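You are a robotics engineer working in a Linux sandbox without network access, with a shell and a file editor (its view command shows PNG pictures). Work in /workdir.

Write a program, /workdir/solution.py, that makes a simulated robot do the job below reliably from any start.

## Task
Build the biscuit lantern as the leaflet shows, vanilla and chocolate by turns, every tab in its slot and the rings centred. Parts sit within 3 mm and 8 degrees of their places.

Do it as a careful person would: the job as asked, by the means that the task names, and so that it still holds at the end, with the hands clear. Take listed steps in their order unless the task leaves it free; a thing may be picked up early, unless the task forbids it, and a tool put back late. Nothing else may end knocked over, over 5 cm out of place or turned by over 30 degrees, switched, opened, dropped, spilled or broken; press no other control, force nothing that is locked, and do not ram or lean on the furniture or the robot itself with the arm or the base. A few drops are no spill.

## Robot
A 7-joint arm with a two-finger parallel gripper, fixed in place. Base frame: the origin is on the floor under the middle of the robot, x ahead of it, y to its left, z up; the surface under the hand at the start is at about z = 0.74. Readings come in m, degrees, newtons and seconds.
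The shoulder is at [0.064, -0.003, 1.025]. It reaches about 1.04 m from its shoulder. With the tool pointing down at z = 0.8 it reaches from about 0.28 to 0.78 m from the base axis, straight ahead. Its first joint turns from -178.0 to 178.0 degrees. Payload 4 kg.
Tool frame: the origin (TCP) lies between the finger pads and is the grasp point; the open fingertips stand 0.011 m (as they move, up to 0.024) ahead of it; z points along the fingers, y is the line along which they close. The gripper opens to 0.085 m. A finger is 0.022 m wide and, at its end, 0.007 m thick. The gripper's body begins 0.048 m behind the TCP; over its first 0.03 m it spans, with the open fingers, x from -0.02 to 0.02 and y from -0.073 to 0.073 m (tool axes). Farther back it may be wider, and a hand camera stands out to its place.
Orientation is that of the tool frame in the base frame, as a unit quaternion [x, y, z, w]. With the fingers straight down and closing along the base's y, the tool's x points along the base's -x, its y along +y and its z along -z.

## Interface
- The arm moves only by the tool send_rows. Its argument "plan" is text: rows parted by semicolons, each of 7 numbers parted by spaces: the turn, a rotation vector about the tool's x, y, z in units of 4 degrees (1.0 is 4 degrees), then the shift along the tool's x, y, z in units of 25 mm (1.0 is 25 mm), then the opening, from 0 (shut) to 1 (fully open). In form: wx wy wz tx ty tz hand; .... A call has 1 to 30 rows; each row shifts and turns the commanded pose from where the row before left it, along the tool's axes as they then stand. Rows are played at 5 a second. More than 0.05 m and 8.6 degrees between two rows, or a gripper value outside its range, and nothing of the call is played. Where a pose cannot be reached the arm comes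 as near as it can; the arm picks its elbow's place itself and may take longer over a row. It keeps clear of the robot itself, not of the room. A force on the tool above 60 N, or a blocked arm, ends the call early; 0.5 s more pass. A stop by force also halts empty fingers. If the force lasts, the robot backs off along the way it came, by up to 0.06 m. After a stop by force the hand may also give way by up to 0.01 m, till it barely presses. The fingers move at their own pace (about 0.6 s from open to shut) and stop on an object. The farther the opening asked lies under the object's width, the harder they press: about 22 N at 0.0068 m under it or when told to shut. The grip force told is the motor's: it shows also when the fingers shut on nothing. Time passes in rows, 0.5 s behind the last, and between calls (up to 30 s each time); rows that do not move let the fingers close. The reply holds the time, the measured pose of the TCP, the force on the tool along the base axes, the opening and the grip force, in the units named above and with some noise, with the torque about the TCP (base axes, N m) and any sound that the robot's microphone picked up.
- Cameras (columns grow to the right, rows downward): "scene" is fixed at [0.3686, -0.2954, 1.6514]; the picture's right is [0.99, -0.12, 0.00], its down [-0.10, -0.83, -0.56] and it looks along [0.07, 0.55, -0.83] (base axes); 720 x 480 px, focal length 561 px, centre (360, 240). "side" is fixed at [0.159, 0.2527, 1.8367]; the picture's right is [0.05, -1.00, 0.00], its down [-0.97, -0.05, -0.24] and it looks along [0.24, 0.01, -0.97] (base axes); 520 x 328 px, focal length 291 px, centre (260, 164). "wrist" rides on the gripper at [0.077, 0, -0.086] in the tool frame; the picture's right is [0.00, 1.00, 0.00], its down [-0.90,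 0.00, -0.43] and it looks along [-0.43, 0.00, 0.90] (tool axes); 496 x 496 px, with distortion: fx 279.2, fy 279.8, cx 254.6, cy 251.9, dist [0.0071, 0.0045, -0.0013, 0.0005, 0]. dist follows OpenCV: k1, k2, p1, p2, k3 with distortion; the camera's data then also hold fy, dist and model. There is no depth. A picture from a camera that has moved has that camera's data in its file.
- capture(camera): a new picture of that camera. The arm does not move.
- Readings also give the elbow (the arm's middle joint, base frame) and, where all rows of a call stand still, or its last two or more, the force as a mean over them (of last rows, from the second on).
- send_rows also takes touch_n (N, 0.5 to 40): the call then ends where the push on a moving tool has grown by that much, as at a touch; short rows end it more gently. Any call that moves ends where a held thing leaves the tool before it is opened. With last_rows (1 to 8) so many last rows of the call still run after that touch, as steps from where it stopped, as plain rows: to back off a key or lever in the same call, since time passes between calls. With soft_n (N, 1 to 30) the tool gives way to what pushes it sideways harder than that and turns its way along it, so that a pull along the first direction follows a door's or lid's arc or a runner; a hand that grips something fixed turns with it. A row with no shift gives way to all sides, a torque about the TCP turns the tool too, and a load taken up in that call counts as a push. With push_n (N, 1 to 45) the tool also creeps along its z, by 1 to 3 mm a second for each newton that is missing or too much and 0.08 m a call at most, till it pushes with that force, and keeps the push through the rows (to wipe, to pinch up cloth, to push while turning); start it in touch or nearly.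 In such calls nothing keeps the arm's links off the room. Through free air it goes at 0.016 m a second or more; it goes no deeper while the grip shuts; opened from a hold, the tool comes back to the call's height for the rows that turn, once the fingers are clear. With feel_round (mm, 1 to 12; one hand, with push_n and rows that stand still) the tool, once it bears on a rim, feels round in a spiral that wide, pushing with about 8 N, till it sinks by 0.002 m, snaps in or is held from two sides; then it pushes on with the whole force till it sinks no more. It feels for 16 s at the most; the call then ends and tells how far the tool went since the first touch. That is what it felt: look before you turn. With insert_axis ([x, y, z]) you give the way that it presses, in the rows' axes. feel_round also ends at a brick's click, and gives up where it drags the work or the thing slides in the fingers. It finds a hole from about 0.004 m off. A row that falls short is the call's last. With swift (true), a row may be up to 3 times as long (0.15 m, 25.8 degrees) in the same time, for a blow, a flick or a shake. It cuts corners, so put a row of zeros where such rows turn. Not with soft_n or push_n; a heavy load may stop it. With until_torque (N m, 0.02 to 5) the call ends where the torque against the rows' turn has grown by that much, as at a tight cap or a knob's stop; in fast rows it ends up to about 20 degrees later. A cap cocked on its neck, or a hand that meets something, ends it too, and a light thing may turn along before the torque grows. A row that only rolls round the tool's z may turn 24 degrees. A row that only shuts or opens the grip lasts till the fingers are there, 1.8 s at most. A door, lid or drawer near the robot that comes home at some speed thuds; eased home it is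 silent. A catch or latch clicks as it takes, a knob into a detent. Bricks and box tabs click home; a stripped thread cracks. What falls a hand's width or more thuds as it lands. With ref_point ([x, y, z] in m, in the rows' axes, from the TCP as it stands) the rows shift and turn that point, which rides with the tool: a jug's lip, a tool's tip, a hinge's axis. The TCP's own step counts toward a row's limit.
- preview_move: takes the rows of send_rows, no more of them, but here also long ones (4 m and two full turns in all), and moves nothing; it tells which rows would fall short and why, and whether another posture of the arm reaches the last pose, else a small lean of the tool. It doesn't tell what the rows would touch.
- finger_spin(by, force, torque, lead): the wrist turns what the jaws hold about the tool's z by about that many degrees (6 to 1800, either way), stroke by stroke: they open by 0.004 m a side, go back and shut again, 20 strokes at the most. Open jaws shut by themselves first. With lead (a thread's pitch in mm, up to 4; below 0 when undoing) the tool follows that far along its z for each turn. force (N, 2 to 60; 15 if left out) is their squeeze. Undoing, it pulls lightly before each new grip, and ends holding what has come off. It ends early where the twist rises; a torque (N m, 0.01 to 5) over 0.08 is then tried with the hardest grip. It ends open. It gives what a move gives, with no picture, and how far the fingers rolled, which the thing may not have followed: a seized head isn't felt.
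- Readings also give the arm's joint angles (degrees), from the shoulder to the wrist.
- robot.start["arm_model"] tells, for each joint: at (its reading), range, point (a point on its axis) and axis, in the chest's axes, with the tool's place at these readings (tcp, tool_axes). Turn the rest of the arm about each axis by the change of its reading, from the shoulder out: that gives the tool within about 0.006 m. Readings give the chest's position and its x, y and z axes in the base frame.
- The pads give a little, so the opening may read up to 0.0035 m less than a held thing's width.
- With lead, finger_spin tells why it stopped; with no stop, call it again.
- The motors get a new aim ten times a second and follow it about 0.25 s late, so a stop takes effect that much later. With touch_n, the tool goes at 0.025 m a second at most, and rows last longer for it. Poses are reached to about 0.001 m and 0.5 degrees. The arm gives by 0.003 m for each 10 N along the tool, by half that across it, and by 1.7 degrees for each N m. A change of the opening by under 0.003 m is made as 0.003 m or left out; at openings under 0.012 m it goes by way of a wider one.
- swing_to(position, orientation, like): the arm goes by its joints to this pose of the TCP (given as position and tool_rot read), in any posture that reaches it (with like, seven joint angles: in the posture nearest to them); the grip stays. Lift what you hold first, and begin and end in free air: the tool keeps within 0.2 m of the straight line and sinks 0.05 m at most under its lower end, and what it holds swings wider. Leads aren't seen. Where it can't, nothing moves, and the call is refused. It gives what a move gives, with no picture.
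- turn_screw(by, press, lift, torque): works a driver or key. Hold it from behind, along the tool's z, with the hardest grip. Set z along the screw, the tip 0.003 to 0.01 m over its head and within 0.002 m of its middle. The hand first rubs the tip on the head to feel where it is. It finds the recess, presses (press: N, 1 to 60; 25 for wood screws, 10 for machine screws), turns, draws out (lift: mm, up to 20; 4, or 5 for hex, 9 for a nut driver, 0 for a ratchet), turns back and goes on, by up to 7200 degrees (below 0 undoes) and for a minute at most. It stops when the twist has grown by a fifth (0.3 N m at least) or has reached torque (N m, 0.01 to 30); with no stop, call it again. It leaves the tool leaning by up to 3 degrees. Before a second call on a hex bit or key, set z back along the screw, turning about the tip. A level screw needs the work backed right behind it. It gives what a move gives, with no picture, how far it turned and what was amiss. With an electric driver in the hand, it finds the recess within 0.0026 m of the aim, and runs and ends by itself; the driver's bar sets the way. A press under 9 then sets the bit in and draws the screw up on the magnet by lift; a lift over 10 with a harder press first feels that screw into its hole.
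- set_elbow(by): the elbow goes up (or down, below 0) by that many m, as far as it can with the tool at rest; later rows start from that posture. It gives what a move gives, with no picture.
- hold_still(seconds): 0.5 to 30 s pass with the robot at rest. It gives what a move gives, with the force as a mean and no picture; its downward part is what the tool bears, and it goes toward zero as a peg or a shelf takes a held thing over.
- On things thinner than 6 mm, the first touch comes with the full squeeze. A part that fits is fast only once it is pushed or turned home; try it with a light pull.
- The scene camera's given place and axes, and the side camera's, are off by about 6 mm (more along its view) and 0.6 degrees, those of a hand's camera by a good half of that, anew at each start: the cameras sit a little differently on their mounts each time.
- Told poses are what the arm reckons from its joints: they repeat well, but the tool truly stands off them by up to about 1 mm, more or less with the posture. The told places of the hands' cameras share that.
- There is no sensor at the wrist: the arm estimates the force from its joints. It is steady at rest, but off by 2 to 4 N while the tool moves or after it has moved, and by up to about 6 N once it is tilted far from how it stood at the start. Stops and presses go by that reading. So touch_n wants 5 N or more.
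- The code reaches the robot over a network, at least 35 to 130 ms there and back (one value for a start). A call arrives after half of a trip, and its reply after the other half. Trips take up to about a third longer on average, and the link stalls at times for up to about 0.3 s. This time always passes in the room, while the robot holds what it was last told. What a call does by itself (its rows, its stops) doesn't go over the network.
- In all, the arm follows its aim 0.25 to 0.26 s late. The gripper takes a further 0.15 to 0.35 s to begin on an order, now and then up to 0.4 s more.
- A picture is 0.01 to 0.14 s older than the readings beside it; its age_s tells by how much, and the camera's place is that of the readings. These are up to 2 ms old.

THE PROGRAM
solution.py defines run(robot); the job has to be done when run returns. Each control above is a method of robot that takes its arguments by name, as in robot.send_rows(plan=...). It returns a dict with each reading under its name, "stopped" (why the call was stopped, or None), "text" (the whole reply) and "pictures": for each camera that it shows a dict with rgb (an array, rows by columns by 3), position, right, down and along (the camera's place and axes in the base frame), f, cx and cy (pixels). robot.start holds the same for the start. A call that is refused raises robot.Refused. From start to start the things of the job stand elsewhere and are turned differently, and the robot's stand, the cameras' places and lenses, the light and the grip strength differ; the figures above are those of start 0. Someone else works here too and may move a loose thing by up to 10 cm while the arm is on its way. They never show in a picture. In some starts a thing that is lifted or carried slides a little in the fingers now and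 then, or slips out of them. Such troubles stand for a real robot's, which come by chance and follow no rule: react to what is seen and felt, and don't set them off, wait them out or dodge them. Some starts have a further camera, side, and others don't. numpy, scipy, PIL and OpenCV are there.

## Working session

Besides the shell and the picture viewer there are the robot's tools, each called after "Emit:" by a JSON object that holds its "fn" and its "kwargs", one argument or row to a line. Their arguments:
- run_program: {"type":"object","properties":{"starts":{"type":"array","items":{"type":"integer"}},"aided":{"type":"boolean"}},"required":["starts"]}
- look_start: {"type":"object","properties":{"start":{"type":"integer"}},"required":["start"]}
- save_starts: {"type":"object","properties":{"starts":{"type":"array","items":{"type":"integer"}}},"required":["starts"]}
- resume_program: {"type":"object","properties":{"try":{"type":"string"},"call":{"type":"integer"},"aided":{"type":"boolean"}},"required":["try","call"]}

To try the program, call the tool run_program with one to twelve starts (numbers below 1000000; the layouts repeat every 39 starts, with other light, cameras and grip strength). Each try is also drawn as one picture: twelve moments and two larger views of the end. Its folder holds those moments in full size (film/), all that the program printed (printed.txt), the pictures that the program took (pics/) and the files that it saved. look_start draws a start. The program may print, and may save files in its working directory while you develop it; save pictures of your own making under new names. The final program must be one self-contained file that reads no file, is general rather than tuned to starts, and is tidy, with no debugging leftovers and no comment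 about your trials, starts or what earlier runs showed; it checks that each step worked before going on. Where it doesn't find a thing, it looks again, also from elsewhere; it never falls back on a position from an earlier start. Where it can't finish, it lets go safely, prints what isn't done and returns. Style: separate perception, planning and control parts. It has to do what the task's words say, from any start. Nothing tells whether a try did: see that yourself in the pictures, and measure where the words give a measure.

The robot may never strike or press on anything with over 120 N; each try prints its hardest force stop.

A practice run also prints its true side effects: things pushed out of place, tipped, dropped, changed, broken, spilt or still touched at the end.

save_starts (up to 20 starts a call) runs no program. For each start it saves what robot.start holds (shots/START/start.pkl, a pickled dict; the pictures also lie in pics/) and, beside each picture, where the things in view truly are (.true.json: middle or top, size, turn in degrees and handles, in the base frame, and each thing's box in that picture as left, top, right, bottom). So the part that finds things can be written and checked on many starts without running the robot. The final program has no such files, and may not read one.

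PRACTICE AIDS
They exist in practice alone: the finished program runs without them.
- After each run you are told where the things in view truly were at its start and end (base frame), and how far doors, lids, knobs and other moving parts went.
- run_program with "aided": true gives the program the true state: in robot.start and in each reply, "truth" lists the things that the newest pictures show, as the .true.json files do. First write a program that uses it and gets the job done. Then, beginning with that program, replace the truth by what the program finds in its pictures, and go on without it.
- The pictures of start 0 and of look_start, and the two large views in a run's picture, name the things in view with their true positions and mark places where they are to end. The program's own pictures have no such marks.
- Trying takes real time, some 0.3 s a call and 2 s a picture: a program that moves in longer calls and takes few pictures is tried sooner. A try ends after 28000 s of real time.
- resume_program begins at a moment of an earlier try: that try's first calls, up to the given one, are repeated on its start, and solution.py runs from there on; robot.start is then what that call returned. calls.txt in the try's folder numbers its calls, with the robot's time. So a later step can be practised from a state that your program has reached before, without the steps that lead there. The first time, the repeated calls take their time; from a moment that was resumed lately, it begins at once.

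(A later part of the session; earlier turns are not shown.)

```bash
cd /workdir; cat src/e*.py
```

```text
# ======================================================================================================================
# Perception: finding things
# ======================================================================================================================

SURE, LIKELY, FAINT = 0.6, 0.43, 0.33
ROBOT_RADIUS = 0.17
DENT = 0.3 * MM
SLIDE = np.array([4 * MM, 6 * MM, 9])


def best_first(pairs):
    return sorted(pairs, key=lambda pair: -pair[0])


class Thing:
    """A thing of some kind, its pose where that is known, and other spots at which it may be."""

    def __init__(self, kind, pose=None):
        self.kind = kind
        self.shape = kind.shape
        self.pose = pose
        self.last_pose = None
        self.leads = []
        self.searches = 0

    @property
    def middle(self):
        return carry(self.pose, self.shape.middle)

    def lose(self, spot):
        """Forgets the pose; the thing is likeliest to be near this spot."""
        self.pose, self.last_pose = None, self.pose
        self.leads.insert(0, np.array(spot))

    def adopt(self, found):
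        """Takes the likeliest of some (confidence, pose) pairs as the pose, and the next ones as leads."""
        found = best_first(found)
        if found and found[0][0] > LIKELY:
            self.pose = found.pop(0)[1]
        self.leads = [carry(pose, self.shape.middle) for confidence, pose in found[:2] if confidence > FAINT]


class Evidence:
    """Where some views show a kind's colours that no known thing accounts for."""

    def __init__(self, kind, views, known):
        self.kind = kind
        self.views = views
        self.maps = []
        for view in views:
            free = np.ones(view.rgb.shape[:2], np.float32)
            for thing in known:
                if thing.shape.colour:
                    coloured = view.tinted(thing.kind.colours) if thing.kind is not LEAFLET else 1
                    free *= 1 - coloured * cv2.dilate(view.silhouette(thing.shape, thing.pose), np.ones((7, 7)))
            for shape, pose in view.hand():
                free *= 1 - cv2.dilate(view.silhouette(shape, pose), np.ones((9, 9)))
            free[[0, -1]] = free[:, [0, -1]] = 0
            self.maps.append({colour: np.dstack([view.colours[colour] * free, free]) for colour in kind.colours})

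    def share(self, colour, points):
        """For groups of points (last but one axis), the share that falls on the colour, over all views."""
        total = np.zeros(points.shape[:-2] + (2,))
        for view, maps in zip(self.views, self.maps):
            back = inverse(view.pose)
            ahead = carry(back, points[..., 0, :])
            near = (ahead[..., 2] > 0.03) & view.shows(view.pixels(ahead), -150)
            if near.any():
                total[near] += sample(maps[colour], view.pixels(carry(back, points[near]))).mean(-2)
        return total[..., 0] / (total[..., 1] + 0.15 * len(self.views) ** 0.7)

    def score(self, poses):
        """How well the kind lies on its colours at each of these poses."""
        poses = np.asarray(poses)
        shares = [self.share(colour, np.einsum("nij,mj->nmi", poses[:, :3, :3], points) + poses[:, None, :3, 3])
                  for colour, points in self.kind.probes]
        return np.average(shares, 0, [len(points) for _, points in self.kind.probes])

    def seeds(self, colour, radius, levels, around, within):
        """The likeliest spots for a patch of this colour and size, near a point and at these heights."""
        cell = max(3 * MM, radius / 12)
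        steps = np.arange(-within, within, cell)
        grid = np.stack(np.meshgrid(steps, steps, indexing="ij"), -1) + around[:2]
        size = int(radius / cell) | 1
        found = []
        for z in levels:
            spots = np.dstack([grid, np.full(grid.shape[:2], z)])
            share = self.share(colour, spots[:, :, None]) ** 2
            share = cv2.GaussianBlur(share, (0, 0), size / 2) - cv2.GaussianBlur(share, (0, 0), size * 1.2)
            peaks = (share == cv2.dilate(share, np.ones((2 * size + 1,) * 2))) & (share > 0.01)
            peaks &= (np.hypot(*np.meshgrid(steps, steps)) < within) & (np.linalg.norm(grid, axis=2) > ROBOT_RADIUS)
            found += zip(share[peaks], spots[peaks])
        seeds = []
        for _, spot in sorted(found, key=lambda peak: -peak[0]):
            if all(np.linalg.norm(spot - seed) > radius for seed in seeds):
                seeds.append(spot)
        return seeds[:5]

    def breadth(self, axes, spot):
        """How broadly the kind, turned in each of these ways, faces the cameras: 1 at its broadest."""
        thinness = np.linalg.inv(np.cov(self.kind.shape.skin.T))
        sights = unit([view.pose[:3, 3] - spot for view in self.views if view.shows(view.project(spot), -150)] or [UP]) @ axes
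        return np.sqrt((sights @ thinness * sights).sum(2) / np.linalg.eigvalsh(thinness).max()).mean(1)

    def swarm(self, seed, rest, floors, rng):
        """Good poses near the seed, as (merit, pose), the best first.

        The kind rests in one way on one of the floors or, with no rest given, lies in any way. Each of many guesses climbs
        by random steps, and the worst drop out on the way.
        """
        shape, brood = self.kind.shape, 12
        if rest is None:
            axes, freedom = Rotation.random(600, rng).as_matrix(), np.ones(6)
            middles = np.tile(seed, (len(axes), 1))
        else:
            places = list(itertools.product(range(0, 360, 20), floors))
            axes = np.array([(turn(z=yaw) @ rest)[:3, :3] for yaw, _ in places])
            middles = np.array([(*seed[:2], floor - ((shape.corners - shape.middle) @ rest[2, :3]).min()) for _, floor in places])
            freedom = np.array([1, 1, 0, 0, 0, 1.0])
        for step in np.geomspace(0.3, 0.015, 9):
            change = rng.normal(0, step, (len(axes), brood, 6)) * freedom
            change[:, 0] = 0
            turns = Rotation.from_rotvec(change[..., 3:].reshape(-1, 3) * min(1.5, 0.2 / step)).as_matrix()
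            axes = turns @ np.repeat(axes, brood, 0)
            middles = (middles[:, None] + change[..., :3] * shape.radius).reshape(-1, 3)
            poses = np.tile(np.eye(4), (len(axes), 1, 1))
            poses[:, :3, :3], poses[:, :3, 3] = axes, middles - axes @ shape.middle
            merits = self.score(poses) * self.breadth(axes, seed) ** 0.2
            best = merits.reshape(-1, brood).argmax(1) + np.arange(0, len(merits), brood)
            best = best[np.argsort(-merits[best])][:max(4, int(len(best) * 0.65))]
            axes, middles = axes[best], middles[best]
        return list(zip(merits[best], map(self.kind.upright, poses[best])))

    def confidence(self, pose, fit):
        return float(fit.support ** 0.6 * (fit.outline * self.score([pose])[0]) ** 0.2)


def spread(across, up, tilt, yaw):
    """How unsure a pose is, in mm and degrees."""
    return np.array([across * MM, across * MM, up * MM, tilt, tilt, yaw])


class Scene:
    """What is known about the table and the things on it."""

    def __init__(self):
        self.table = 0.74
        self.rng = np.random.default_rng(1)
        self.things = []
        self.base, self.plate, self.rack, self.holder, self.leaflet = map(self.add, (BASE, PLATE, RACK, HOLDER, LEAFLET))
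        self.sockets = [self.add(SOCKET) for _ in RACK_PLACES]
        self.racked = [self.add(kind) for kind, _ in RACK_PLACES]
        self.parts = self.racked + [self.add(kind) for kind in [ROOF, FINIAL, CANDLE, *RINGS]]
        self.beyond = self.add(BEYOND)
        self.lantern = [self.base, self.plate]
        self.seats = []

    def add(self, kind):
        self.things.append(Thing(kind))
        return self.things[-1]

    def known(self, *but):
        return [thing for thing in self.things if thing.pose is not None and thing not in but]

    def loose(self, kind=None):
        return [part for part in self.parts if part not in self.lantern and kind in (None, part.kind)]

    def blockers(self, view, *but):
        return view.hand() + [(thing.shape, thing.pose) for thing in self.known(self.leaflet, self.beyond, *but)]

    def floors(self, around, within):
        """The levels on which a thing may lie near a point."""
        heights = dict.fromkeys((BASE, ROOF, *RINGS), 0) | dict.fromkeys(WINDOWS.values(), WINDOW_HEIGHT * MM)
        tops = [thing.pose[2, 3] + heights[thing.kind] for thing in self.lantern if thing.kind in heights
                and thing.pose is not None and np.linalg.norm((thing.pose[:3, 3] - around)[:2]) < within + thing.shape.radius]
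        floors = [self.table, self.table + TRAY_HEIGHT]
        for top in tops:
            floors += [top] * all(abs(top - floor) > 3 * MM for floor in floors)
        return floors

    def gaps(self, points, *but):
        """How far each point is from the known things, up to 30 mm."""
        gaps = np.full(len(points), 30 * MM)
        for thing in self.known(*but):
            near = ((points - thing.middle) ** 2).sum(1) < (thing.shape.radius + 30 * MM + thing.kind.berth) ** 2
            if near.any():
                gap = thing.shape.gap(carry(inverse(thing.pose), points[near])) - thing.kind.berth
                gaps[near] = np.minimum(gaps[near], gap)
        return gaps

    def stand_at(self, kind, pose):
        """The socket, holder or seat in which a thing stands at this pose, or None."""
        stands = self.sockets + [self.holder] + [seat for seat in self.seats if seat.kind is kind and seat.host in self.lantern]
        near = [stand for stand in stands if stand.pose is not None and distance(stand.pose, pose) < 10 * MM]
        return near[0] if near and kind.depth and tilt_of(pose) < 10 else None

    def plausibility(self, thing, pose):
        """From 0 to 1: whether the thing can lie at this pose, neither within another nor in the air."""
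        skin = thing.shape.skin
        points = carry(pose, skin)
        proud = points[skin[:, 2] >= skin[:, 2].min() + thing.kind.depth]
        others = (thing, self.leaflet, self.beyond)
        within = np.mean((self.gaps(proud, self.rack, self.plate, *others) < -1.5 * MM) | (self.gaps(proud, *others) < -4 * MM))
        lower = points[points[:, 2] < np.median(points[:, 2]) + MM] - 8 * MM * UP
        borne = -20 * MM < lower[:, 2].min() - self.table < 14 * MM or self.gaps(lower, thing, self.beyond).min() < 0
        return float(1 - ramp(within, 0.06, 0.3)) * (1.0 if borne else 0.5)

    # One thing

    def fit(self, thing, pose, views, unsure, reaches):
        """The thing's pose near the given one that agrees best with the views' edges, and that fit."""
        pivot = shift(*thing.shape.middle)
        blockers = [self.blockers(view, thing) for view in views]

        def posed(values):
            return nudged(pose @ pivot, values) @ inverse(pivot)

        fit = align(lambda values: [(view, thing.shape, posed(values), blocked) for view, blocked in zip(views, blockers)],
                    unsure, reaches)
        return posed(fit.values), fit

    def rested(self, thing, pose):
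        """The pose set flat on the floor or in the stand that it nearly rests on, or None where there is none."""
        ups = [(pose @ alike)[:3, :3] @ rest[2, :3] for rest in thing.kind.rests for alike in thing.kind.alike]
        up = max(ups, key=lambda up: up[2])
        pivot = shift(*thing.shape.middle)
        level = nudged(pose @ pivot, np.r_[0, 0, 0, turn_of(turn_onto(up, UP))]) @ inverse(pivot)
        foot = carry(level, thing.shape.corners)[:, 2].min()
        stand = self.stand_at(thing.kind, level)
        drop = stand.pose[2, 3] - level[2, 3] if stand else min(np.array(self.floors(level[:3, 3], 0)) - foot, key=abs)
        return raised(level, drop) if angle_between(up, UP) < 10 and (stand or -5 * MM < drop < 8 * MM) else None

    def refine(self, thing, pose, views):
        """The fit of a thing at rest near this pose, or a free fit where that agrees better with the views."""
        free = self.fit(thing, pose, views, spread(6, 4, 10, 12), (8, 5, 3, 2, 2))
        starts = [(self.rested(thing, pose), 4, (8, 5, 3, 2)), (self.rested(thing, free[0]), 2, (4, 2, 2))]
        fits = [self.fit(thing, start, views, spread(across, 0.3, 0.01, 8), reaches)
                for start, across, reaches in starts if start is not None]
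        flat = max(fits, key=lambda fit: fit[1].merit, default=free)
        leaning = angle_between(flat[0][2, :3], free[0][2, :3]) > 4
        return flat if flat[1].merit > free[1].merit - (0.16 if leaning else 0.45) else free

    def search(self, thing, views, around, within, fallen=False):
        """Places where the views may show the thing: a list of (confidence, pose), the best first."""
        if not views:
            return []
        evidence = Evidence(thing.kind, views, self.known(thing))
        floors = self.floors(around, within) if fallen else [self.table + TRAY_HEIGHT, self.table]
        levels = [floor + rise for floor in floors for rise in {5 * MM, np.clip(thing.shape.middle[2], 5 * MM, 35 * MM)}]
        rests = thing.kind.rests + thing.kind.leans + [None] * fallen
        found = []
        for seed in evidence.seeds(thing.shape.colour, thing.shape.radius, levels, around, within):
            guesses = best_first(guess for rest in rests for guess in evidence.swarm(seed, rest, floors, self.rng))
            starts = []
            for merit, pose in guesses:
                if merit > max(0.2, guesses[0][0] - 0.2) and not any(much_alike(thing.kind, pose, other) for other in starts):
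                    starts.append(pose)
            fits = [self.refine(thing, pose, views) for pose in starts[:10 if fallen else 5]]
            found += best_first((evidence.confidence(pose, fit) * self.plausibility(thing, pose), pose) for pose, fit in fits)[:1]
        return best_first(found)

    def recall(self, thing, views):
        """Like a search, but only where the thing last was, or a ring lower. It finds a thing among its own colour, too."""
        if thing.last_pose is None or not views:
            return []
        evidence = Evidence(thing.kind, views, [])
        fits = [self.refine(thing, raised(thing.last_pose, -drop), views) for drop in (0, RING_THICKNESS * MM)]
        return best_first((evidence.confidence(pose, fit) * self.plausibility(thing, pose), pose)
                          for pose, fit in fits if fit.support > 0.65)[:1]

    def track(self, thing, views):
        """Brings a loose thing's pose up to date from close views. Tells whether the last of them shows it.

        A thing may stand out badly from one side, so less is asked for each search that has found it here again.
        """
        pose, _ = self.refine(thing, thing.pose, views)
        _, fit = self.fit(thing, pose, views[-1:], spread(0.5, 0.5, 0.5, 0.5), (2,))
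        confidence = Evidence(thing.kind, views[-1:], []).confidence(pose, fit)
        shown = fit.support > max(0.7 - 0.13 * thing.searches, 0.38) or (fit.support > 0.58 and confidence > LIKELY)
        if shown:
            thing.pose = nearest_alike(thing.kind, pose, thing.pose)
        return shown

    # Groups of things

    def fit_group(self, things, views, unsure, reaches, held=()):
        """The common move that lays some things on the views' edges, and that fit."""
        pivot = frame(things[0].pose[:3, 3])
        blockers = {(view, thing): self.blockers(view, thing) + [(shape, view.tool @ pose) for shape, pose in held]
                    for view in views for thing in things}

        def move(values):
            return nudged(pivot, values) @ inverse(pivot)

        fit = align(lambda values: [(view, thing.shape, move(values) @ thing.pose, blocked)
                                    for (view, thing), blocked in blockers.items()], unsure, reaches)
        return move(fit.values), fit

    def move_lantern(self, move):
        for thing in self.lantern:
            thing.pose = move @ thing.pose

    def search_base(self, views, around, within):
        """Places where the views may show the base: a list of (confidence, pose), the best first."""
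        evidence, found = Evidence(BASE, views, []), []
        height = self.table + BASE_ABOVE_TABLE
        for seed in evidence.seeds("chocolate", BASE.shape.radius, [height], around, within):
            guess = evidence.swarm(seed, np.eye(4), [height + BASE.shape.corners[:, 2].min()], self.rng)[0][1]
            pose, fit = Scene().fit(self.base, guess, views, spread(8, 6, 0.01, 12), (10, 7, 5, 3, 2))
            found.append((evidence.confidence(pose, fit), pose))
        return best_first(found)

    def find_base(self, camera, views, around, within):
        """Finds the base for the first time. The views agree on it only once the camera has been calibrated."""
        for _, pose in self.search_base(views, around, within)[:3]:
            self.base.pose, camera.correction = pose, np.eye(4)
            if self.calibrate(camera, views, False):
                return True
        self.base.pose = self.plate.pose = None
        camera.correction = np.eye(4)
        return False

    def find_lantern(self, views):
        """Finds the base anew, and moves what stands on it along."""
        found = [pose for confidence, pose in self.search_base(views, self.base.middle, 0.2) if confidence > LIKELY]
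        if found:
            self.move_lantern(nearest_alike(BASE, found[0], self.base.pose) @ inverse(self.base.pose))
        return bool(found)

    def calibrate(self, camera, views, height_known):
        """Finds where the hand's camera truly sits, and the base with it, from views of the base."""
        told, pose = camera.correction, self.base.pose
        if not height_known:
            pose = raised(pose, self.table + BASE_ABOVE_TABLE - pose[2, 3])

        def subjects(values):
            camera.correction = told @ nudged(np.eye(4), values[:6])
            return [(view, BASE.shape, nudged(pose, values[6:]), self.blockers(view, self.base)) for view in views]

        fit = align(subjects, np.r_[spread(5, 7, 0.5, 0.5), spread(8, 3 if height_known else 0.3, 0.01, 5)],
                    (10, 6, 4, 3, 2, 2) if height_known else (20, 14, 10, 6, 4, 3, 2, 2))
        self.base.pose = self.plate.pose = subjects(fit.values)[0][2]
        self.table = self.base.pose[2, 3] - BASE_ABOVE_TABLE
        return fit.support > 0.6

    def find_rack(self, views):
        """Finds the rack by its windows' panes, and notes which of its sockets hold a part."""
        evidence = Evidence(RACK, views, self.lantern)
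        guesses = [] if self.rack.pose is None else [self.rack.pose]
        for kind in WINDOWS.values():
            for seed in evidence.seeds(kind.shape.patches[0][0], 15 * MM, [self.table + 60 * MM], self.base.middle, 0.6):
                guesses += [shift(seed[0], seed[1], self.table + place[2, 3]) @ turn(z=yaw) @ inverse(place)
                            for yaw in range(0, 360, 3) for other, place in RACK_PLACES if other is kind]
        if not guesses:
            return False
        guess = guesses[np.argmax(evidence.score(guesses))]
        fit = align(lambda values: [(view, kind.shape, nudged(guess, values) @ place, view.hand())
                                    for view in views for kind, place in RACK_PLACES], spread(8, 0.2, 0.01, 4), (8, 5, 3, 2))
        if fit.support < 0.45:
            return False
        self.rack.pose = self.beyond.pose = nudged(guess, fit.values)
        self.holder.pose = self.rack.pose @ HOLDER_PLACE
        for socket, part, (_, place) in zip(self.sockets, self.racked, RACK_PLACES):
            socket.pose = self.rack.pose @ place
            if part not in self.lantern:
                part.pose = socket.pose
        return True

    def find_leaflet(self, views):
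        """Finds the leaflet, which stands behind the base and faces the front."""
        evidence = Evidence(LEAFLET, views, [])
        behind = frame(np.r_[self.base.pose[:2, 3], self.table], self.rack.pose[:3, :3])
        guesses = [behind @ shift(x, y) @ turn(z=yaw) for x in np.arange(-0.2, 0.2, 0.015)
                   for y in np.arange(0.1, 0.4, 0.015) for yaw in (-10, -5, 0, 5, 10)]
        rims = [evidence.score([guess @ shift(*step) for guess in guesses]) for step in ((0, -0.03), (0.03, 0), (-0.03, 0))]
        guess = guesses[np.argmax(evidence.score(guesses) - 0.15 * np.mean(rims, 0))]
        self.leaflet.pose = self.fit(self.leaflet, guess, views, spread(15, 0.1, 0.01, 5), (25, 15, 8, 4))[0]

    def follow(self, seat, views, held=()):
        """Brings a seat's pose up to date from views of its landmarks. Tells whether they show these."""
        landmarks = [thing for thing in seat.landmarks if thing.pose is not None]
        move, fit = self.fit_group(landmarks, views, spread(1.5, 1, 0.05, 0.7), (5, 3, 2, 2), held)
        if fit.support < 0.55:
            wide = self.fit_group(landmarks, views, spread(8, 1, 0.05, 5), (20, 12, 7, 4, 2, 2), held)
            move, fit = wide if wide[1].support > fit.support + 0.15 else (move, fit)
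        if fit.support < 0.4:
            return False
        if seat.host in self.lantern:
            self.move_lantern(move)
        else:
            seat.host.pose = move @ seat.host.pose
        if seat.guide in landmarks:
            move, fit = self.fit_group([seat.guide], views, spread(1.5, 0.01, 0.01, 0.01), (8, 5, 3, 2), held)
            seat.guide.pose = move @ seat.guide.pose if fit.support > 0.6 else seat.guide.pose
        return True

    def seated(self, part, seat, views, tolerance):
        """Measures a part that should be in its seat. Tells whether it is there; None if the views do not show it."""
        pivot = shift(*part.shape.middle)
        pose, fit = self.fit(part, seat.pose, views, spread(2, 0.3, 0.01, 3), (6, 4, 2, 2))
        free = self.fit(part, seat.pose, views, spread(2, 2, 4, 4), (8, 5, 3, 2, 2))
        if max(free[1].support, fit.support) < 0.6:
            free = self.fit(part, seat.pose, views, spread(5, 4, 8, 8), (20, 12, 8, 5, 3, 2, 2))
        if free[1].merit > fit.merit + 0.16:
            pose, fit = free
        if fit.support < 0.55:
            return None
        error = difference(pose @ pivot, seat.pose @ pivot)
        is_round = len(part.kind.alike) > 6
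        angle = np.linalg.norm(error[3:5] if is_round else error[3:])
        there = np.linalg.norm(error[:2]) < tolerance and abs(error[2]) < 2.5 * MM and angle < 6
        part.pose = frame(np.r_[pose[:2, 3], seat.pose[2, 3]], seat.pose[:3, :3]) if there and is_round else pose
        return bool(there)

    def covered(self, part):
        """Whether another part rests on this ring."""
        return part.kind in RINGS and any(0.5 < (other.middle - part.middle)[2] / (RING_THICKNESS * MM) < 2.5
                                          and np.linalg.norm((other.middle - part.middle)[:2]) < 12 * MM
                                          for other in self.known(part))

    # A part in the hand

    def fit_held(self, thing, in_hand, width, view):
        """The pose of a held part in the tool's axes, and that fit. The pads dent it; it can slide and turn between them."""
        blockers = self.blockers(view, thing) + [(PADS_SHADE, view.tool)] * (thing.kind is FINIAL and width < 10 * MM)
        askew = 0.7 if thing.kind.brittle and thing.kind is not ROOF else 2.0

        def fit_in_hand(posed, unsure, reaches):
            return align(lambda values: [(view, thing.shape, view.tool @ posed(values), blockers)], unsure, reaches)

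        def refined(start):
            def dented(values):
                return nudged(np.eye(4), values) @ np.diag([1, 1 - (DENT + values[6]) / width, 1, 1]) @ start

            fit = fit_in_hand(dented, (1.5 * MM, 0.6 * MM, 1.5 * MM, askew, 1.5, askew, 0.6 * MM), (5, 3, 2, 2))
            return nudged(np.eye(4), fit.values) @ start, dented(fit.values), fit

        def slide(along, down, twist):
            return shift(along, 0, down) @ turn(y=twist)

        def slid(start, reaches):
            fit = fit_in_hand(lambda values: slide(*(start + values)) @ shown, (4 * MM, 4 * MM, 6), reaches)
            total = start + fit.values
            return fit.key + fit.support / 2 - 0.03 * np.sum((total / SLIDE) ** 2), slide(*total)

        pose, shown, fit = refined(in_hand)
        merit, _ = slid(np.zeros(3), (3, 2))
        if merit < 1.27:
            starts = self.rng.normal(0, SLIDE, (40, 3))
            better, change = max((slid(start, (14, 8, 4, 2)) for start in starts), key=lambda found: found[0])
            if better > merit + 0.08:
                pose, _, fit = refined(change @ pose)
        return pose, fit


def nearest_alike(kind, pose, other):
    """Of the poses in which a thing looks the same, the one that is turned least from `other`."""
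    return max((pose @ alike for alike in kind.alike), key=lambda same: np.trace(same[:3, :3].T @ other[:3, :3]))


def much_alike(kind, pose, other, apart=5 * MM, turned=14):
    """Whether a thing lies in nearly the same way at two poses."""
    pivot = shift(*kind.shape.middle)
    change = difference(nearest_alike(kind, pose, other) @ pivot, other @ pivot)
    return np.linalg.norm(change[:3]) < apart and np.linalg.norm(change[3:]) < turned
```

```bash
cd /workdir; cat src/f*.py
```

```text
# ======================================================================================================================
# Planning
# ======================================================================================================================

NEVER = float("inf")
DEAR = 8.0
HOVER = 42 * MM


def backed(tool, length):
    return tool @ shift(z=-length)


def pointing_down(position, yaw, tilt=0.0):
    """The tool at this position with its fingers down and its camera looking towards `yaw`."""
    return frame(position) @ turn(z=yaw) @ turn(y=180 - tilt)


def cheapest(options, bound, rest):
    """The option with the least bound + rest, and that sum. The rest, which is never negative, is slow to reckon."""
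    best, least = None, NEVER
    for cost, option in sorted(((bound(option), option) for option in options), key=lambda pair: pair[0]):
        if cost >= least:
            break
        cost += rest(option)
        if cost < least:
            best, least = option, cost
    return best, least


class Kinematics:
    """The arm's postures. The elbow stands above the line from shoulder to wrist, unless it must shun the robot's mast."""

    EASY = np.array([[-150, 150], [-90, 90], [-15, 15], [36, 128], [-70, 70], [28, 100], [-125, 125]])
    LIMIT = np.array([[-172, 172], [-115, 115], [-65, 65], [14, 142], [-125, 125], [10, 113], [-163, 163]])
    MAST = np.array([-0.105, 0.175])

    def __init__(self, start):
        model = start["arm_model"]
        points = np.array(model["point"])
        shoulder = np.r_[points[0, :2], points[1, 2]]
        self.upper, self.fore, self.hand = np.linalg.norm(np.diff([shoulder, points[3], points[5], model["tcp"]], axis=0), axis=1)
        self.shoulder = shoulder + start["chest position"]

    def elbow(self, reach):
        """The pan and lift (radians) that put the elbow within the forearm's length of the wrist, clear of the mast."""
        along = (reach @ reach + self.upper ** 2 - self.fore ** 2) / (2 * self.upper)
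        for pan in np.arctan2(reach[1], reach[0]) - np.radians(np.arange(0, 90, 2)):
            ahead = reach[0] * np.cos(pan) + reach[1] * np.sin(pan)
            lift = np.arctan2(ahead, reach[2]) - np.arccos(min(along / np.hypot(ahead, reach[2]), 1))
            joint = self.upper * np.sin(lift) * np.array([np.cos(pan), np.sin(pan)])
            room = np.linalg.norm(np.linspace(joint, reach[:2], 7) - self.MAST, axis=1).min()
            if pan < np.radians(57) or (pan < np.radians(87) and room > 0.13):
                break
        return pan, lift

    def posture(self, tool):
        reach = tool[:3, 3] - self.hand * tool[:3, 2] - self.shoulder
        pan, lift = np.degrees(self.elbow(reach))
        upper = turn(z=pan) @ turn(y=lift)
        fore = unit(reach @ upper[:3, :3] - self.upper * UP)
        swivel, bend = -bearing(fore), angle_between(fore, UP)
        wrist = (upper @ turn(z=-swivel) @ turn(y=bend))[:3, :3].T @ tool[:3, :3]
        return np.array([pan, lift, swivel, bend, -bearing(wrist[:, 2]), angle_between(wrist[:, 2], UP), bearing(wrist[2])])

    def tool(self, angles):
        upper = frame(self.shoulder) @ turn(z=angles[0]) @ turn(y=angles[1]) @ shift(z=self.upper) @ turn(z=-angles[2])
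        fore = upper @ turn(y=angles[3]) @ shift(z=self.fore) @ turn(z=-angles[4])
        return fore @ turn(y=angles[5]) @ shift(z=self.hand) @ turn(z=180 - angles[6])

    def strain(self, *tools):
        """How near the worst of these poses takes the joints to their limits: 0 when all are at ease."""
        angles = np.array([self.posture(tool) for tool in tools])
        excess = ((angles[..., None] - self.EASY) / (self.LIMIT - self.EASY)).max(-1).clip(0).max(0)
        return NEVER if excess.max() > 1 else 3 * float(excess @ excess)

    def around(self, azimuth, radius, height):
        return np.r_[(self.shoulder + radius * heading(azimuth))[:2], height]

    def azimuth(self, point):
        return bearing(point - self.shoulder)


class Seat:
    """Where a part is to go: a pose on a host, which the camera finds unless it is a bare spot.

    A guide is a loose thing on the host into whose middle the part has to enter.
    """

    def __init__(self, kind, host, local, guide=None, bare=False):
        self.kind = kind
        self.host = host
        self.local = local
        self.guide = guide
        self.bare = bare
        self.landmarks = [thing for thing in (host, guide) if thing]
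        self.part = None
        self.attempts = 0

    @property
    def pose(self):
        return self.host.pose @ self.local

    @property
    def mouth(self):
        return frame(self.guide.pose[:3, 3], self.pose[:3, :3]) if self.guide else self.pose


class Move:
    """A way to take a part to a seat: the grip, and which of the part's like turns it is taken and set down in.

    A ring that lies only a little off its seat hops there, with whatever rests on it.
    """

    def __init__(self, part, seat, grip, taken, set_down, cost):
        self.part = part
        self.seat = seat
        self.grip = grip
        self.taken = taken
        self.set_down = set_down
        self.cost = cost
        self.hop = part.kind in RINGS and not seat.bare and distance(part.pose, seat.pose) < 10 * MM and tilt_of(part.pose) < 8

    @property
    def pick(self):
        return self.part.pose @ self.taken @ self.grip.tool

    @property
    def goal(self):
        return self.seat.mouth @ self.set_down


class Planner:
    """Chooses grips, routes and viewpoints that the arm can reach and that keep the hand clear of the known things."""

    def __init__(self, scene, kinematics, eye):
        self.scene = scene
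        self.kinematics = kinematics
        self.eye = eye

    def room(self, points, floor, *but):
        return min(self.scene.gaps(points, *but).min(), points[:, 2].min() - floor)

    def crowding(self, tool, opening, floor, part, least=0.8 * MM):
        """The cost of the hand's nearness to other things, at this pose and on the straight way there."""
        points = hand_points(opening)
        if carry(tool, points)[:, 2].min() - floor < least:
            return NEVER
        room = self.room(carry(tool, points), floor - 5 * MM, part)
        if room > least:
            above = [self.room(carry(backed(tool, length), points[::3]), floor, part) for length in (HOVER / 2, HOVER)]
            room = min(room, *above)
        return NEVER if room < least else 4 * max(0.0, 1 - room / (6 * MM)) ** 2 + max(0.0, 1 - room / (15 * MM))

    def hidden(self, tool, points, *but):
        """The share of the points that the known things hide from the hand's camera."""
        eye, hidden = carry(tool, self.eye), np.zeros(len(points), bool)
        for thing in self.scene.known(self.scene.beyond, *but):
            if np.linalg.norm(thing.middle - points[0]) < thing.shape.radius + 0.1:
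                back = inverse(thing.pose)
                hidden |= thing.shape.hides(carry(back, eye), carry(back, points))
        return hidden.mean()

    # Grips

    def reach(self, pick, most_lean=62):
        """The cost to the arm of taking something at this pose of the tool."""
        lean = 180 - tilt_of(pick)
        return NEVER if lean > most_lean else lean / 50 + self.kinematics.strain(pick, backed(pick, HOVER), raised(pick, HOVER))

    def floor(self, part, pose):
        """The level that the hand has to stay above beside a part at this pose."""
        foot = carry(pose, part.shape.corners)[:, 2].min()
        return np.clip(foot - 0.5 * MM, self.scene.table - 0.5 * MM, self.scene.table + TRAY_HEIGHT)

    def take(self, part, grip, failed):
        """The best like turn in which to take the part with this grip, and its cost."""
        def tool(alike):
            return part.pose @ alike @ grip.tool

        def bound(alike):
            pose = tool(alike)
            again = sum(4 * abs(pose[:3, 1] @ other[:3, 1]) ** 8 * (pose[:3, 2] @ other[:3, 2]) ** 8 for other in failed)
            return self.reach(pose) + again

        return cheapest(part.kind.alike, bound,
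                        lambda alike: self.crowding(tool(alike), grip.approach_opening, self.floor(part, part.pose), part))

    def possible(self, move):
        """Whether the part can still be taken as planned, now that its pose is better known."""
        floor = self.floor(move.part, move.part.pose)
        crowding = self.crowding(move.pick, move.grip.approach_opening, floor, move.part, -MM)
        return crowding + self.reach(move.pick, 68) < NEVER

    def set_down(self, part, seat, held, opening, least=0.8 * MM):
        """The best like turn in which to seat the part, with the tool at `held` in the part's axes, and its cost."""
        rise = HOVER if seat.bare else self.entry(part, seat.pose)

        def bound(alike):
            pose = seat.pose @ alike @ held
            lean = 180 - tilt_of(pose)
            if lean > 65:
                return NEVER
            awkward = lean / 25 + (0 if seat.bare else (lean / 42) ** 4)
            return awkward + self.kinematics.strain(pose, backed(pose, HOVER), raised(pose, rise))

        def rest(alike):
            pose = seat.pose @ alike @ held
            cost = self.crowding(pose, opening, self.floor(part, seat.pose), part, least)
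            lift = part.kind.depth + 3 * MM
            points = carry(raised(seat.pose, lift), part.shape.corners)
            return cost if cost == NEVER or seat.bare else cost + 3 * self.hidden(raised(pose, lift), points, part)

        return cheapest(part.kind.alike, bound, rest)

    def takes(self, part, failed=()):
        """How to take the part as it lies, by grip. `failed` lists poses of the tool that did not work."""
        return functools.cache(lambda grip: self.take(part, grip, failed))

    def moves(self, part, seats, take):
        """The best ways to take the part straight to each of these seats, the cheapest first."""
        moves = []
        for seat in seats:
            downs = [-(seat.pose @ alike)[2, :3] for alike in part.kind.alike]
            leans = {grip: np.degrees(np.arccos(np.max(downs @ grip.tool[:3, 2]).clip(-1, 1))) for grip in part.kind.grips}
            best = None
            for grip in sorted((grip for grip in leans if leans[grip] <= 65), key=lambda grip: grip.cost + leans[grip] / 25):
                limit = NEVER if best is None else best.cost
                if grip.cost + leans[grip] / 25 >= limit:
                    break
                taken, cost = take(grip)
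                if grip.cost + leans[grip] / 25 + cost < limit:
                    set_down, more = self.set_down(part, seat, grip.tool, grip.release_opening)
                    if grip.cost + cost + more < limit:
                        best = Move(part, seat, grip, taken, set_down, grip.cost + cost + more)
            if best and best.hop:
                best.set_down = inverse(seat.pose) @ frame(seat.pose[:3, 3], levelled(part.pose @ best.taken)[:3, :3])
            moves += [best] if best else []
        return sorted(moves, key=lambda move: move.cost)

    def spare_seats(self, part, attitudes):
        """For each bare spot, the most open and handy first: clear seats on it with the part turned in any of these ways."""
        def unhandiness(spot):
            middle = (self.scene.base.pose @ spot)[:3, 3]
            around = np.vstack([at_height(circle(radius, 16), z) for radius, z in ((0.03, 0.01), (0.07, 0.02), (0.12, 0.08))])
            tool = pointing_down(middle + 0.02 * UP, self.kinematics.azimuth(middle))
            return self.kinematics.strain(tool) - self.scene.gaps(middle + around, part).mean() / (3 * MM)

        def seat_on(spot, attitude):
            foot = carry(attitude, part.shape.corners - part.shape.middle)[:, 2].min()
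            return Seat(part.kind, self.scene.base, spot @ shift(z=-foot) @ attitude @ shift(*-part.shape.middle), bare=True)

        for spot in sorted(SPARE_SPOTS, key=unhandiness):
            seats = [seat_on(spot, turn(z=yaw) @ attitude) for attitude in attitudes for yaw in range(0, 360, 45)]
            yield [seat for seat in seats if self.scene.gaps(carry(seat.pose, part.shape.skin[::3]), part).min() > 10 * MM]

    def stands(self, part, seat):
        """Groups of seats in which the part can wait upright for another grip. The candle rights itself from a lean."""
        scene = self.scene
        if part.kind is CANDLE:
            return itertools.chain(*(self.spare_seats(part, [turn(x=lean)]) for lean in (22, 35)))
        sockets = [scene.holder] if part.kind is FINIAL else scene.sockets if part in scene.racked else []
        yaws = range(0, 180, 30) if part.kind is FINIAL else [0]
        stands = [Seat(part.kind, seat.host, seat.local @ turn(z=yaw), seat.guide) for yaw in yaws[1:]]
        return [stands + [Seat(part.kind, socket, turn(z=yaw)) for socket in sockets for yaw in yaws
                          if all(other.pose is None or distance(other.pose, socket.pose) > 20 * MM for other in scene.parts)]]

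    def beds(self, part):
        """Groups of seats in which the part can lie in the open."""
        return self.spare_seats(part, part.kind.beds)

    def aside(self, part):
        """A move of the part to a bed, or None."""
        take = self.takes(part)
        return next((move for beds in self.beds(part) for move in self.moves(part, beds, take)), None)

    def origin(self, part, pose):
        """The seat to which a part taken at this pose can be returned: the stand that it is in, or else a bare spot."""
        stand = self.scene.stand_at(part.kind, pose)
        if stand is None:
            return Seat(part.kind, Thing(part.kind, pose), np.eye(4), bare=True)
        host, guide = (stand.host, stand.guide) if isinstance(stand, Seat) else (stand, None)
        return Seat(part.kind, host, inverse(host.pose) @ frame(stand.pose[:3, 3], levelled(pose)[:3, :3]), guide)

    def in_the_way(self, seat):
        """The loose parts that lie in or over a seat, the topmost first."""
        points = np.vstack([carry(raised(seat.pose, rise), seat.kind.shape.skin[::3]) for rise in np.arange(0, 0.08, 0.01)])
        parts = [part for part in self.scene.loose() if part.pose is not None]
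        return sorted((part for part in parts if part.shape.gap(carry(inverse(part.pose), points)).min() < -1.5 * MM),
                      key=lambda part: -part.middle[2])

    def plan(self, part, seat, failed=(), changes=2):
        """The first move of a cheap way to the seat, with the whole way's cost, or None.

        Where the straight way is dear, the grip is changed in a stand, and if need be on a bed before that.
        """
        lying, take = part.pose, self.takes(part, failed)
        best = next(iter(self.moves(part, [seat], take)), None)
        for stage in range(changes):
            enough = DEAR * (1 + 1.5 * stage)
            if best and best.cost < enough:
                break
            for first in (move for seats in (self.beds(part) if stage else self.stands(part, seat))
                          for move in self.moves(part, seats, take)):
                if best is None or first.cost + 1 < best.cost:
                    part.pose = first.goal if stage else levelled(first.goal)
                    rest = self.plan(part, seat, changes=stage)
                    part.pose = lying
                    first.cost += rest.cost + 1 if rest else NEVER
                    if first.cost < (best.cost if best else NEVER):
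                        best = first
                if best and best.seat is not seat and best.cost < enough + DEAR * (0.5 + stage):
                    break
        return best

    def push(self, part):
        """Two poses of the shut hand between which it pushes a lying part to where it can be taken, or None."""
        scene, lying, middle = self.scene, part.pose, part.middle
        points, floor = carry(lying, part.shape.skin), self.floor(part, lying)
        least = min(scene.gaps(points, part).min(), 0) - 1.5 * MM
        for length, yaw in itertools.product((0.03, 0.055, 0.08, 0.11), range(0, 360, 15)):
            way = heading(yaw)
            swept = np.vstack([points[::3] + way * gone for gone in np.arange(0.01, length + MM, 0.01)])
            if scene.gaps(swept, part).min() < least or carry(inverse(scene.base.pose), swept)[:, 0].max() > TABLE_EDGE:
                continue
            part.pose = shift(*way * length) @ lying
            freed = any(self.take(part, grip, ())[1] < DEAR / 2 for grip in part.kind.grips)
            part.pose = lying
            rear = min(points[np.abs(np.cross(points - middle, way)[:, 2]) < HALF_PAD], key=lambda point: point @ way)
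            tips = middle + way * ((rear - middle) @ way - 17 * MM)
            for tilt, spin in itertools.product((0, 20, -20), (90, -90, 0, 180)) if freed else ():
                tips[2] = max(rear[2] - 4 * MM, floor + 1.5 * MM) + HALF_PAD * np.sin(np.radians(abs(tilt)))
                start = backed(pointing_down(tips, yaw + spin, tilt), tip_ahead(0))
                poses = [shift(*way * gone) @ start for gone in np.linspace(0, length + 10 * MM, 5)]
                if all(self.reach(pose) + self.crowding(pose, 0.0, floor, part) < NEVER for pose in poses):
                    return poses[0], poses[-1]
        return None

    def entry(self, part, goal):
        """How far above its goal a part is clear of everything, so that it can come straight down from there."""
        points = carry(goal, part.shape.skin[::3])
        rises = np.arange(part.kind.depth + 25 * MM, 0.14, 5 * MM)
        return next((rise for rise in rises if self.scene.gaps(points + rise * UP, part).min() > 14 * MM), rises[-1])

    # Routes

    def perch(self, tool, height):
        """A pose that far above the given one, drawn in and leaning where the arm would not reach otherwise."""
        outward = heading(self.kinematics.azimuth(tool[:3, 3]))
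        poses = [nudged(tool, np.r_[height * UP - pull * outward, lean * np.cross(outward, UP)])
                 for pull, lean in ((0, 0), (0.01, 6), (0.02, 12), (0.04, 18), (0.08, 24))]
        return next((pose for pose in poses if self.kinematics.strain(pose) < 5), None)

    def free(self, start, end, points, but):
        """Whether a swing between two postures keeps the points (tool axes) clear, and high over what is not known."""
        ends = [self.kinematics.tool(angles) for angles in (start, end)]
        count = int(max(distance(*ends) / (12 * MM), np.abs(end - start).max() / 4)) + 2
        rooms = [self.scene.gaps(carry(tool, points), *but).min() for tool in ends]
        lows = [carry(tool, points)[:, 2].min() for tool in ends]
        for share in np.linspace(0, 1, count)[1:-1]:
            tool = self.kinematics.tool(start + share * (end - start))
            moved = carry(tool, points)
            gone = np.array([distance(tool, other) for other in ends])
            if moved[:, 2].min() < min(self.scene.table + 0.09, *(lows + 0.3 * gone - 3 * MM)):
                return False
            if self.scene.gaps(moved, *but).min() < min(16 * MM, *(np.minimum(rooms, 0.7 * np.array(rooms)) + 0.08 * gone - MM)):
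                return False
        return True

    def pieces(self, start, goal):
        """Poses along the swing from a posture to the goal. The robot keeps to an arc only while that is nearly straight."""
        end = self.kinematics.posture(goal)
        first, halfway = self.kinematics.tool(start), self.kinematics.tool((start + end) / 2)
        bulge = np.linalg.norm(halfway[:3, 3] - (first[:3, 3] + goal[:3, 3]) / 2)
        shares = np.linspace(0, 1, int(np.sqrt(bulge / (45 * MM))) + 2)[1:-1]
        return [self.kinematics.tool(start + share * (end - start)) for share in shares] + [goal]

    def route(self, angles, goal, opening, load=None, in_hand=None):
        """The poses through which to swing to the goal, as low as is clear; None if there is no way."""
        if self.kinematics.strain(goal) == NEVER:
            return None
        points = hand_points(round(opening, 3))[::5]
        if load:
            points = np.vstack([points, carry(in_hand, load.shape.skin[::4])])
        heights = (0, 0.03, 0.06, 0.09, 0.13, 0.18, 0.24)
        ups = [(h, self.perch(self.kinematics.tool(angles), h)) for h in heights[1:]]
        downs = [(h, self.perch(goal, h)) for h in heights[1:]]
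        ups = [(0, None, angles)] + [(h + 0.05, pose, self.kinematics.posture(pose)) for h, pose in ups if pose is not None]
        end = self.kinematics.posture(goal)
        downs = [(0, None, end)] + [(h + 0.05, pose, self.kinematics.posture(pose)) for h, pose in downs if pose is not None]
        free = functools.cache(lambda a, b: a == b or self.free(np.array(a), np.array(b), points, [load]))
        for up, down in sorted(itertools.product(ups, downs), key=lambda pair: pair[0][0] + pair[1][0]):
            first, second, third, last = map(tuple, (angles, up[2], down[2], end))
            if free(first, second) and free(third, last) and free(second, third):
                stops = [pose for pose in (up[1], down[1], goal) if pose is not None]
                starts = [angles, *map(self.kinematics.posture, stops)]
                return [piece for start, stop in zip(starts, stops) for piece in self.pieces(start, stop)]
        return None

    # Viewpoints

    def open_air(self, tool, opening):
        room = self.room(carry(tool, hand_points(round(opening, 3))[::4]), self.scene.table + 0.04)
        return NEVER if room < 15 * MM else 2 * max(0.0, 1 - room / (30 * MM))

    def fan(self, azimuth, spread_):
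        """High poses from which the camera sees the table on both sides of this azimuth, going there and back."""
        azimuths = np.unique(np.clip(azimuth + np.arange(-spread_, spread_ + 1, 27), -120, 92))
        stops = [(a, a + 90) for a in azimuths - 4] + [(a, a - 90) for a in azimuths[::-1] + 4]
        return [pointing_down(self.kinematics.around(a, 0.52, self.scene.table + 0.32), yaw) for a, yaw in stops]

    def viewpoints(self, target, depth, tilts, angles, opening, *but):
        """One pose for each tilt from which the camera sees the target, each from another side."""
        chosen = []
        for tilt in tilts:
            def bound(tool):
                sight = unit(carry(tool, self.eye) - target)
                alike = sum(5 * np.exp(-(angle_between(sight, carry(other, self.eye) - target) / 22) ** 2)
                            + 2 * np.exp(-(angle_between(tool[:3, 0], other[:3, 0]) / 60) ** 2) for other in chosen)
                return self.kinematics.strain(tool) + alike + np.abs(self.kinematics.posture(tool) - angles).max() / 150

            options = [(pointing_down(target, yaw, tilt + lean) @ shift(-30 * MM, 0, -depth - more), 25 * more + abs(lean) / 8)
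                       for yaw in range(0, 360, 20) for more in (0, 0.05, 0.1) for lean in (0, 20, -20, 35, -35)]
            best, _ = cheapest(options, lambda option: bound(option[0]) + option[1],
                               lambda option: self.open_air(option[0], opening) + 4 * self.hidden(option[0], target[None], *but))
            if best is not None:
                chosen.append(best[0])
                angles = self.kinematics.posture(best[0])
        return chosen

    def lookout(self, pick, opening):
        """A pose behind and beside a grip from which to look at the part before coming near."""
        options = [(pick @ shift(ahead, aside, -back), 40 * abs(back - 0.09) + 20 * abs(abs(aside) - 0.045) + 20 * abs(ahead))
                   for back in (0.06, 0.09, 0.12) for aside in (-0.045, 0.045, -0.02, 0.02, 0) for ahead in (0, 0.03, -0.03)]
        best, _ = cheapest(options, lambda option: option[1] + self.kinematics.strain(option[0]) / 2,
                           lambda option: self.open_air(option[0], opening))
        return backed(pick, HOVER) if best is None else best[0]
```

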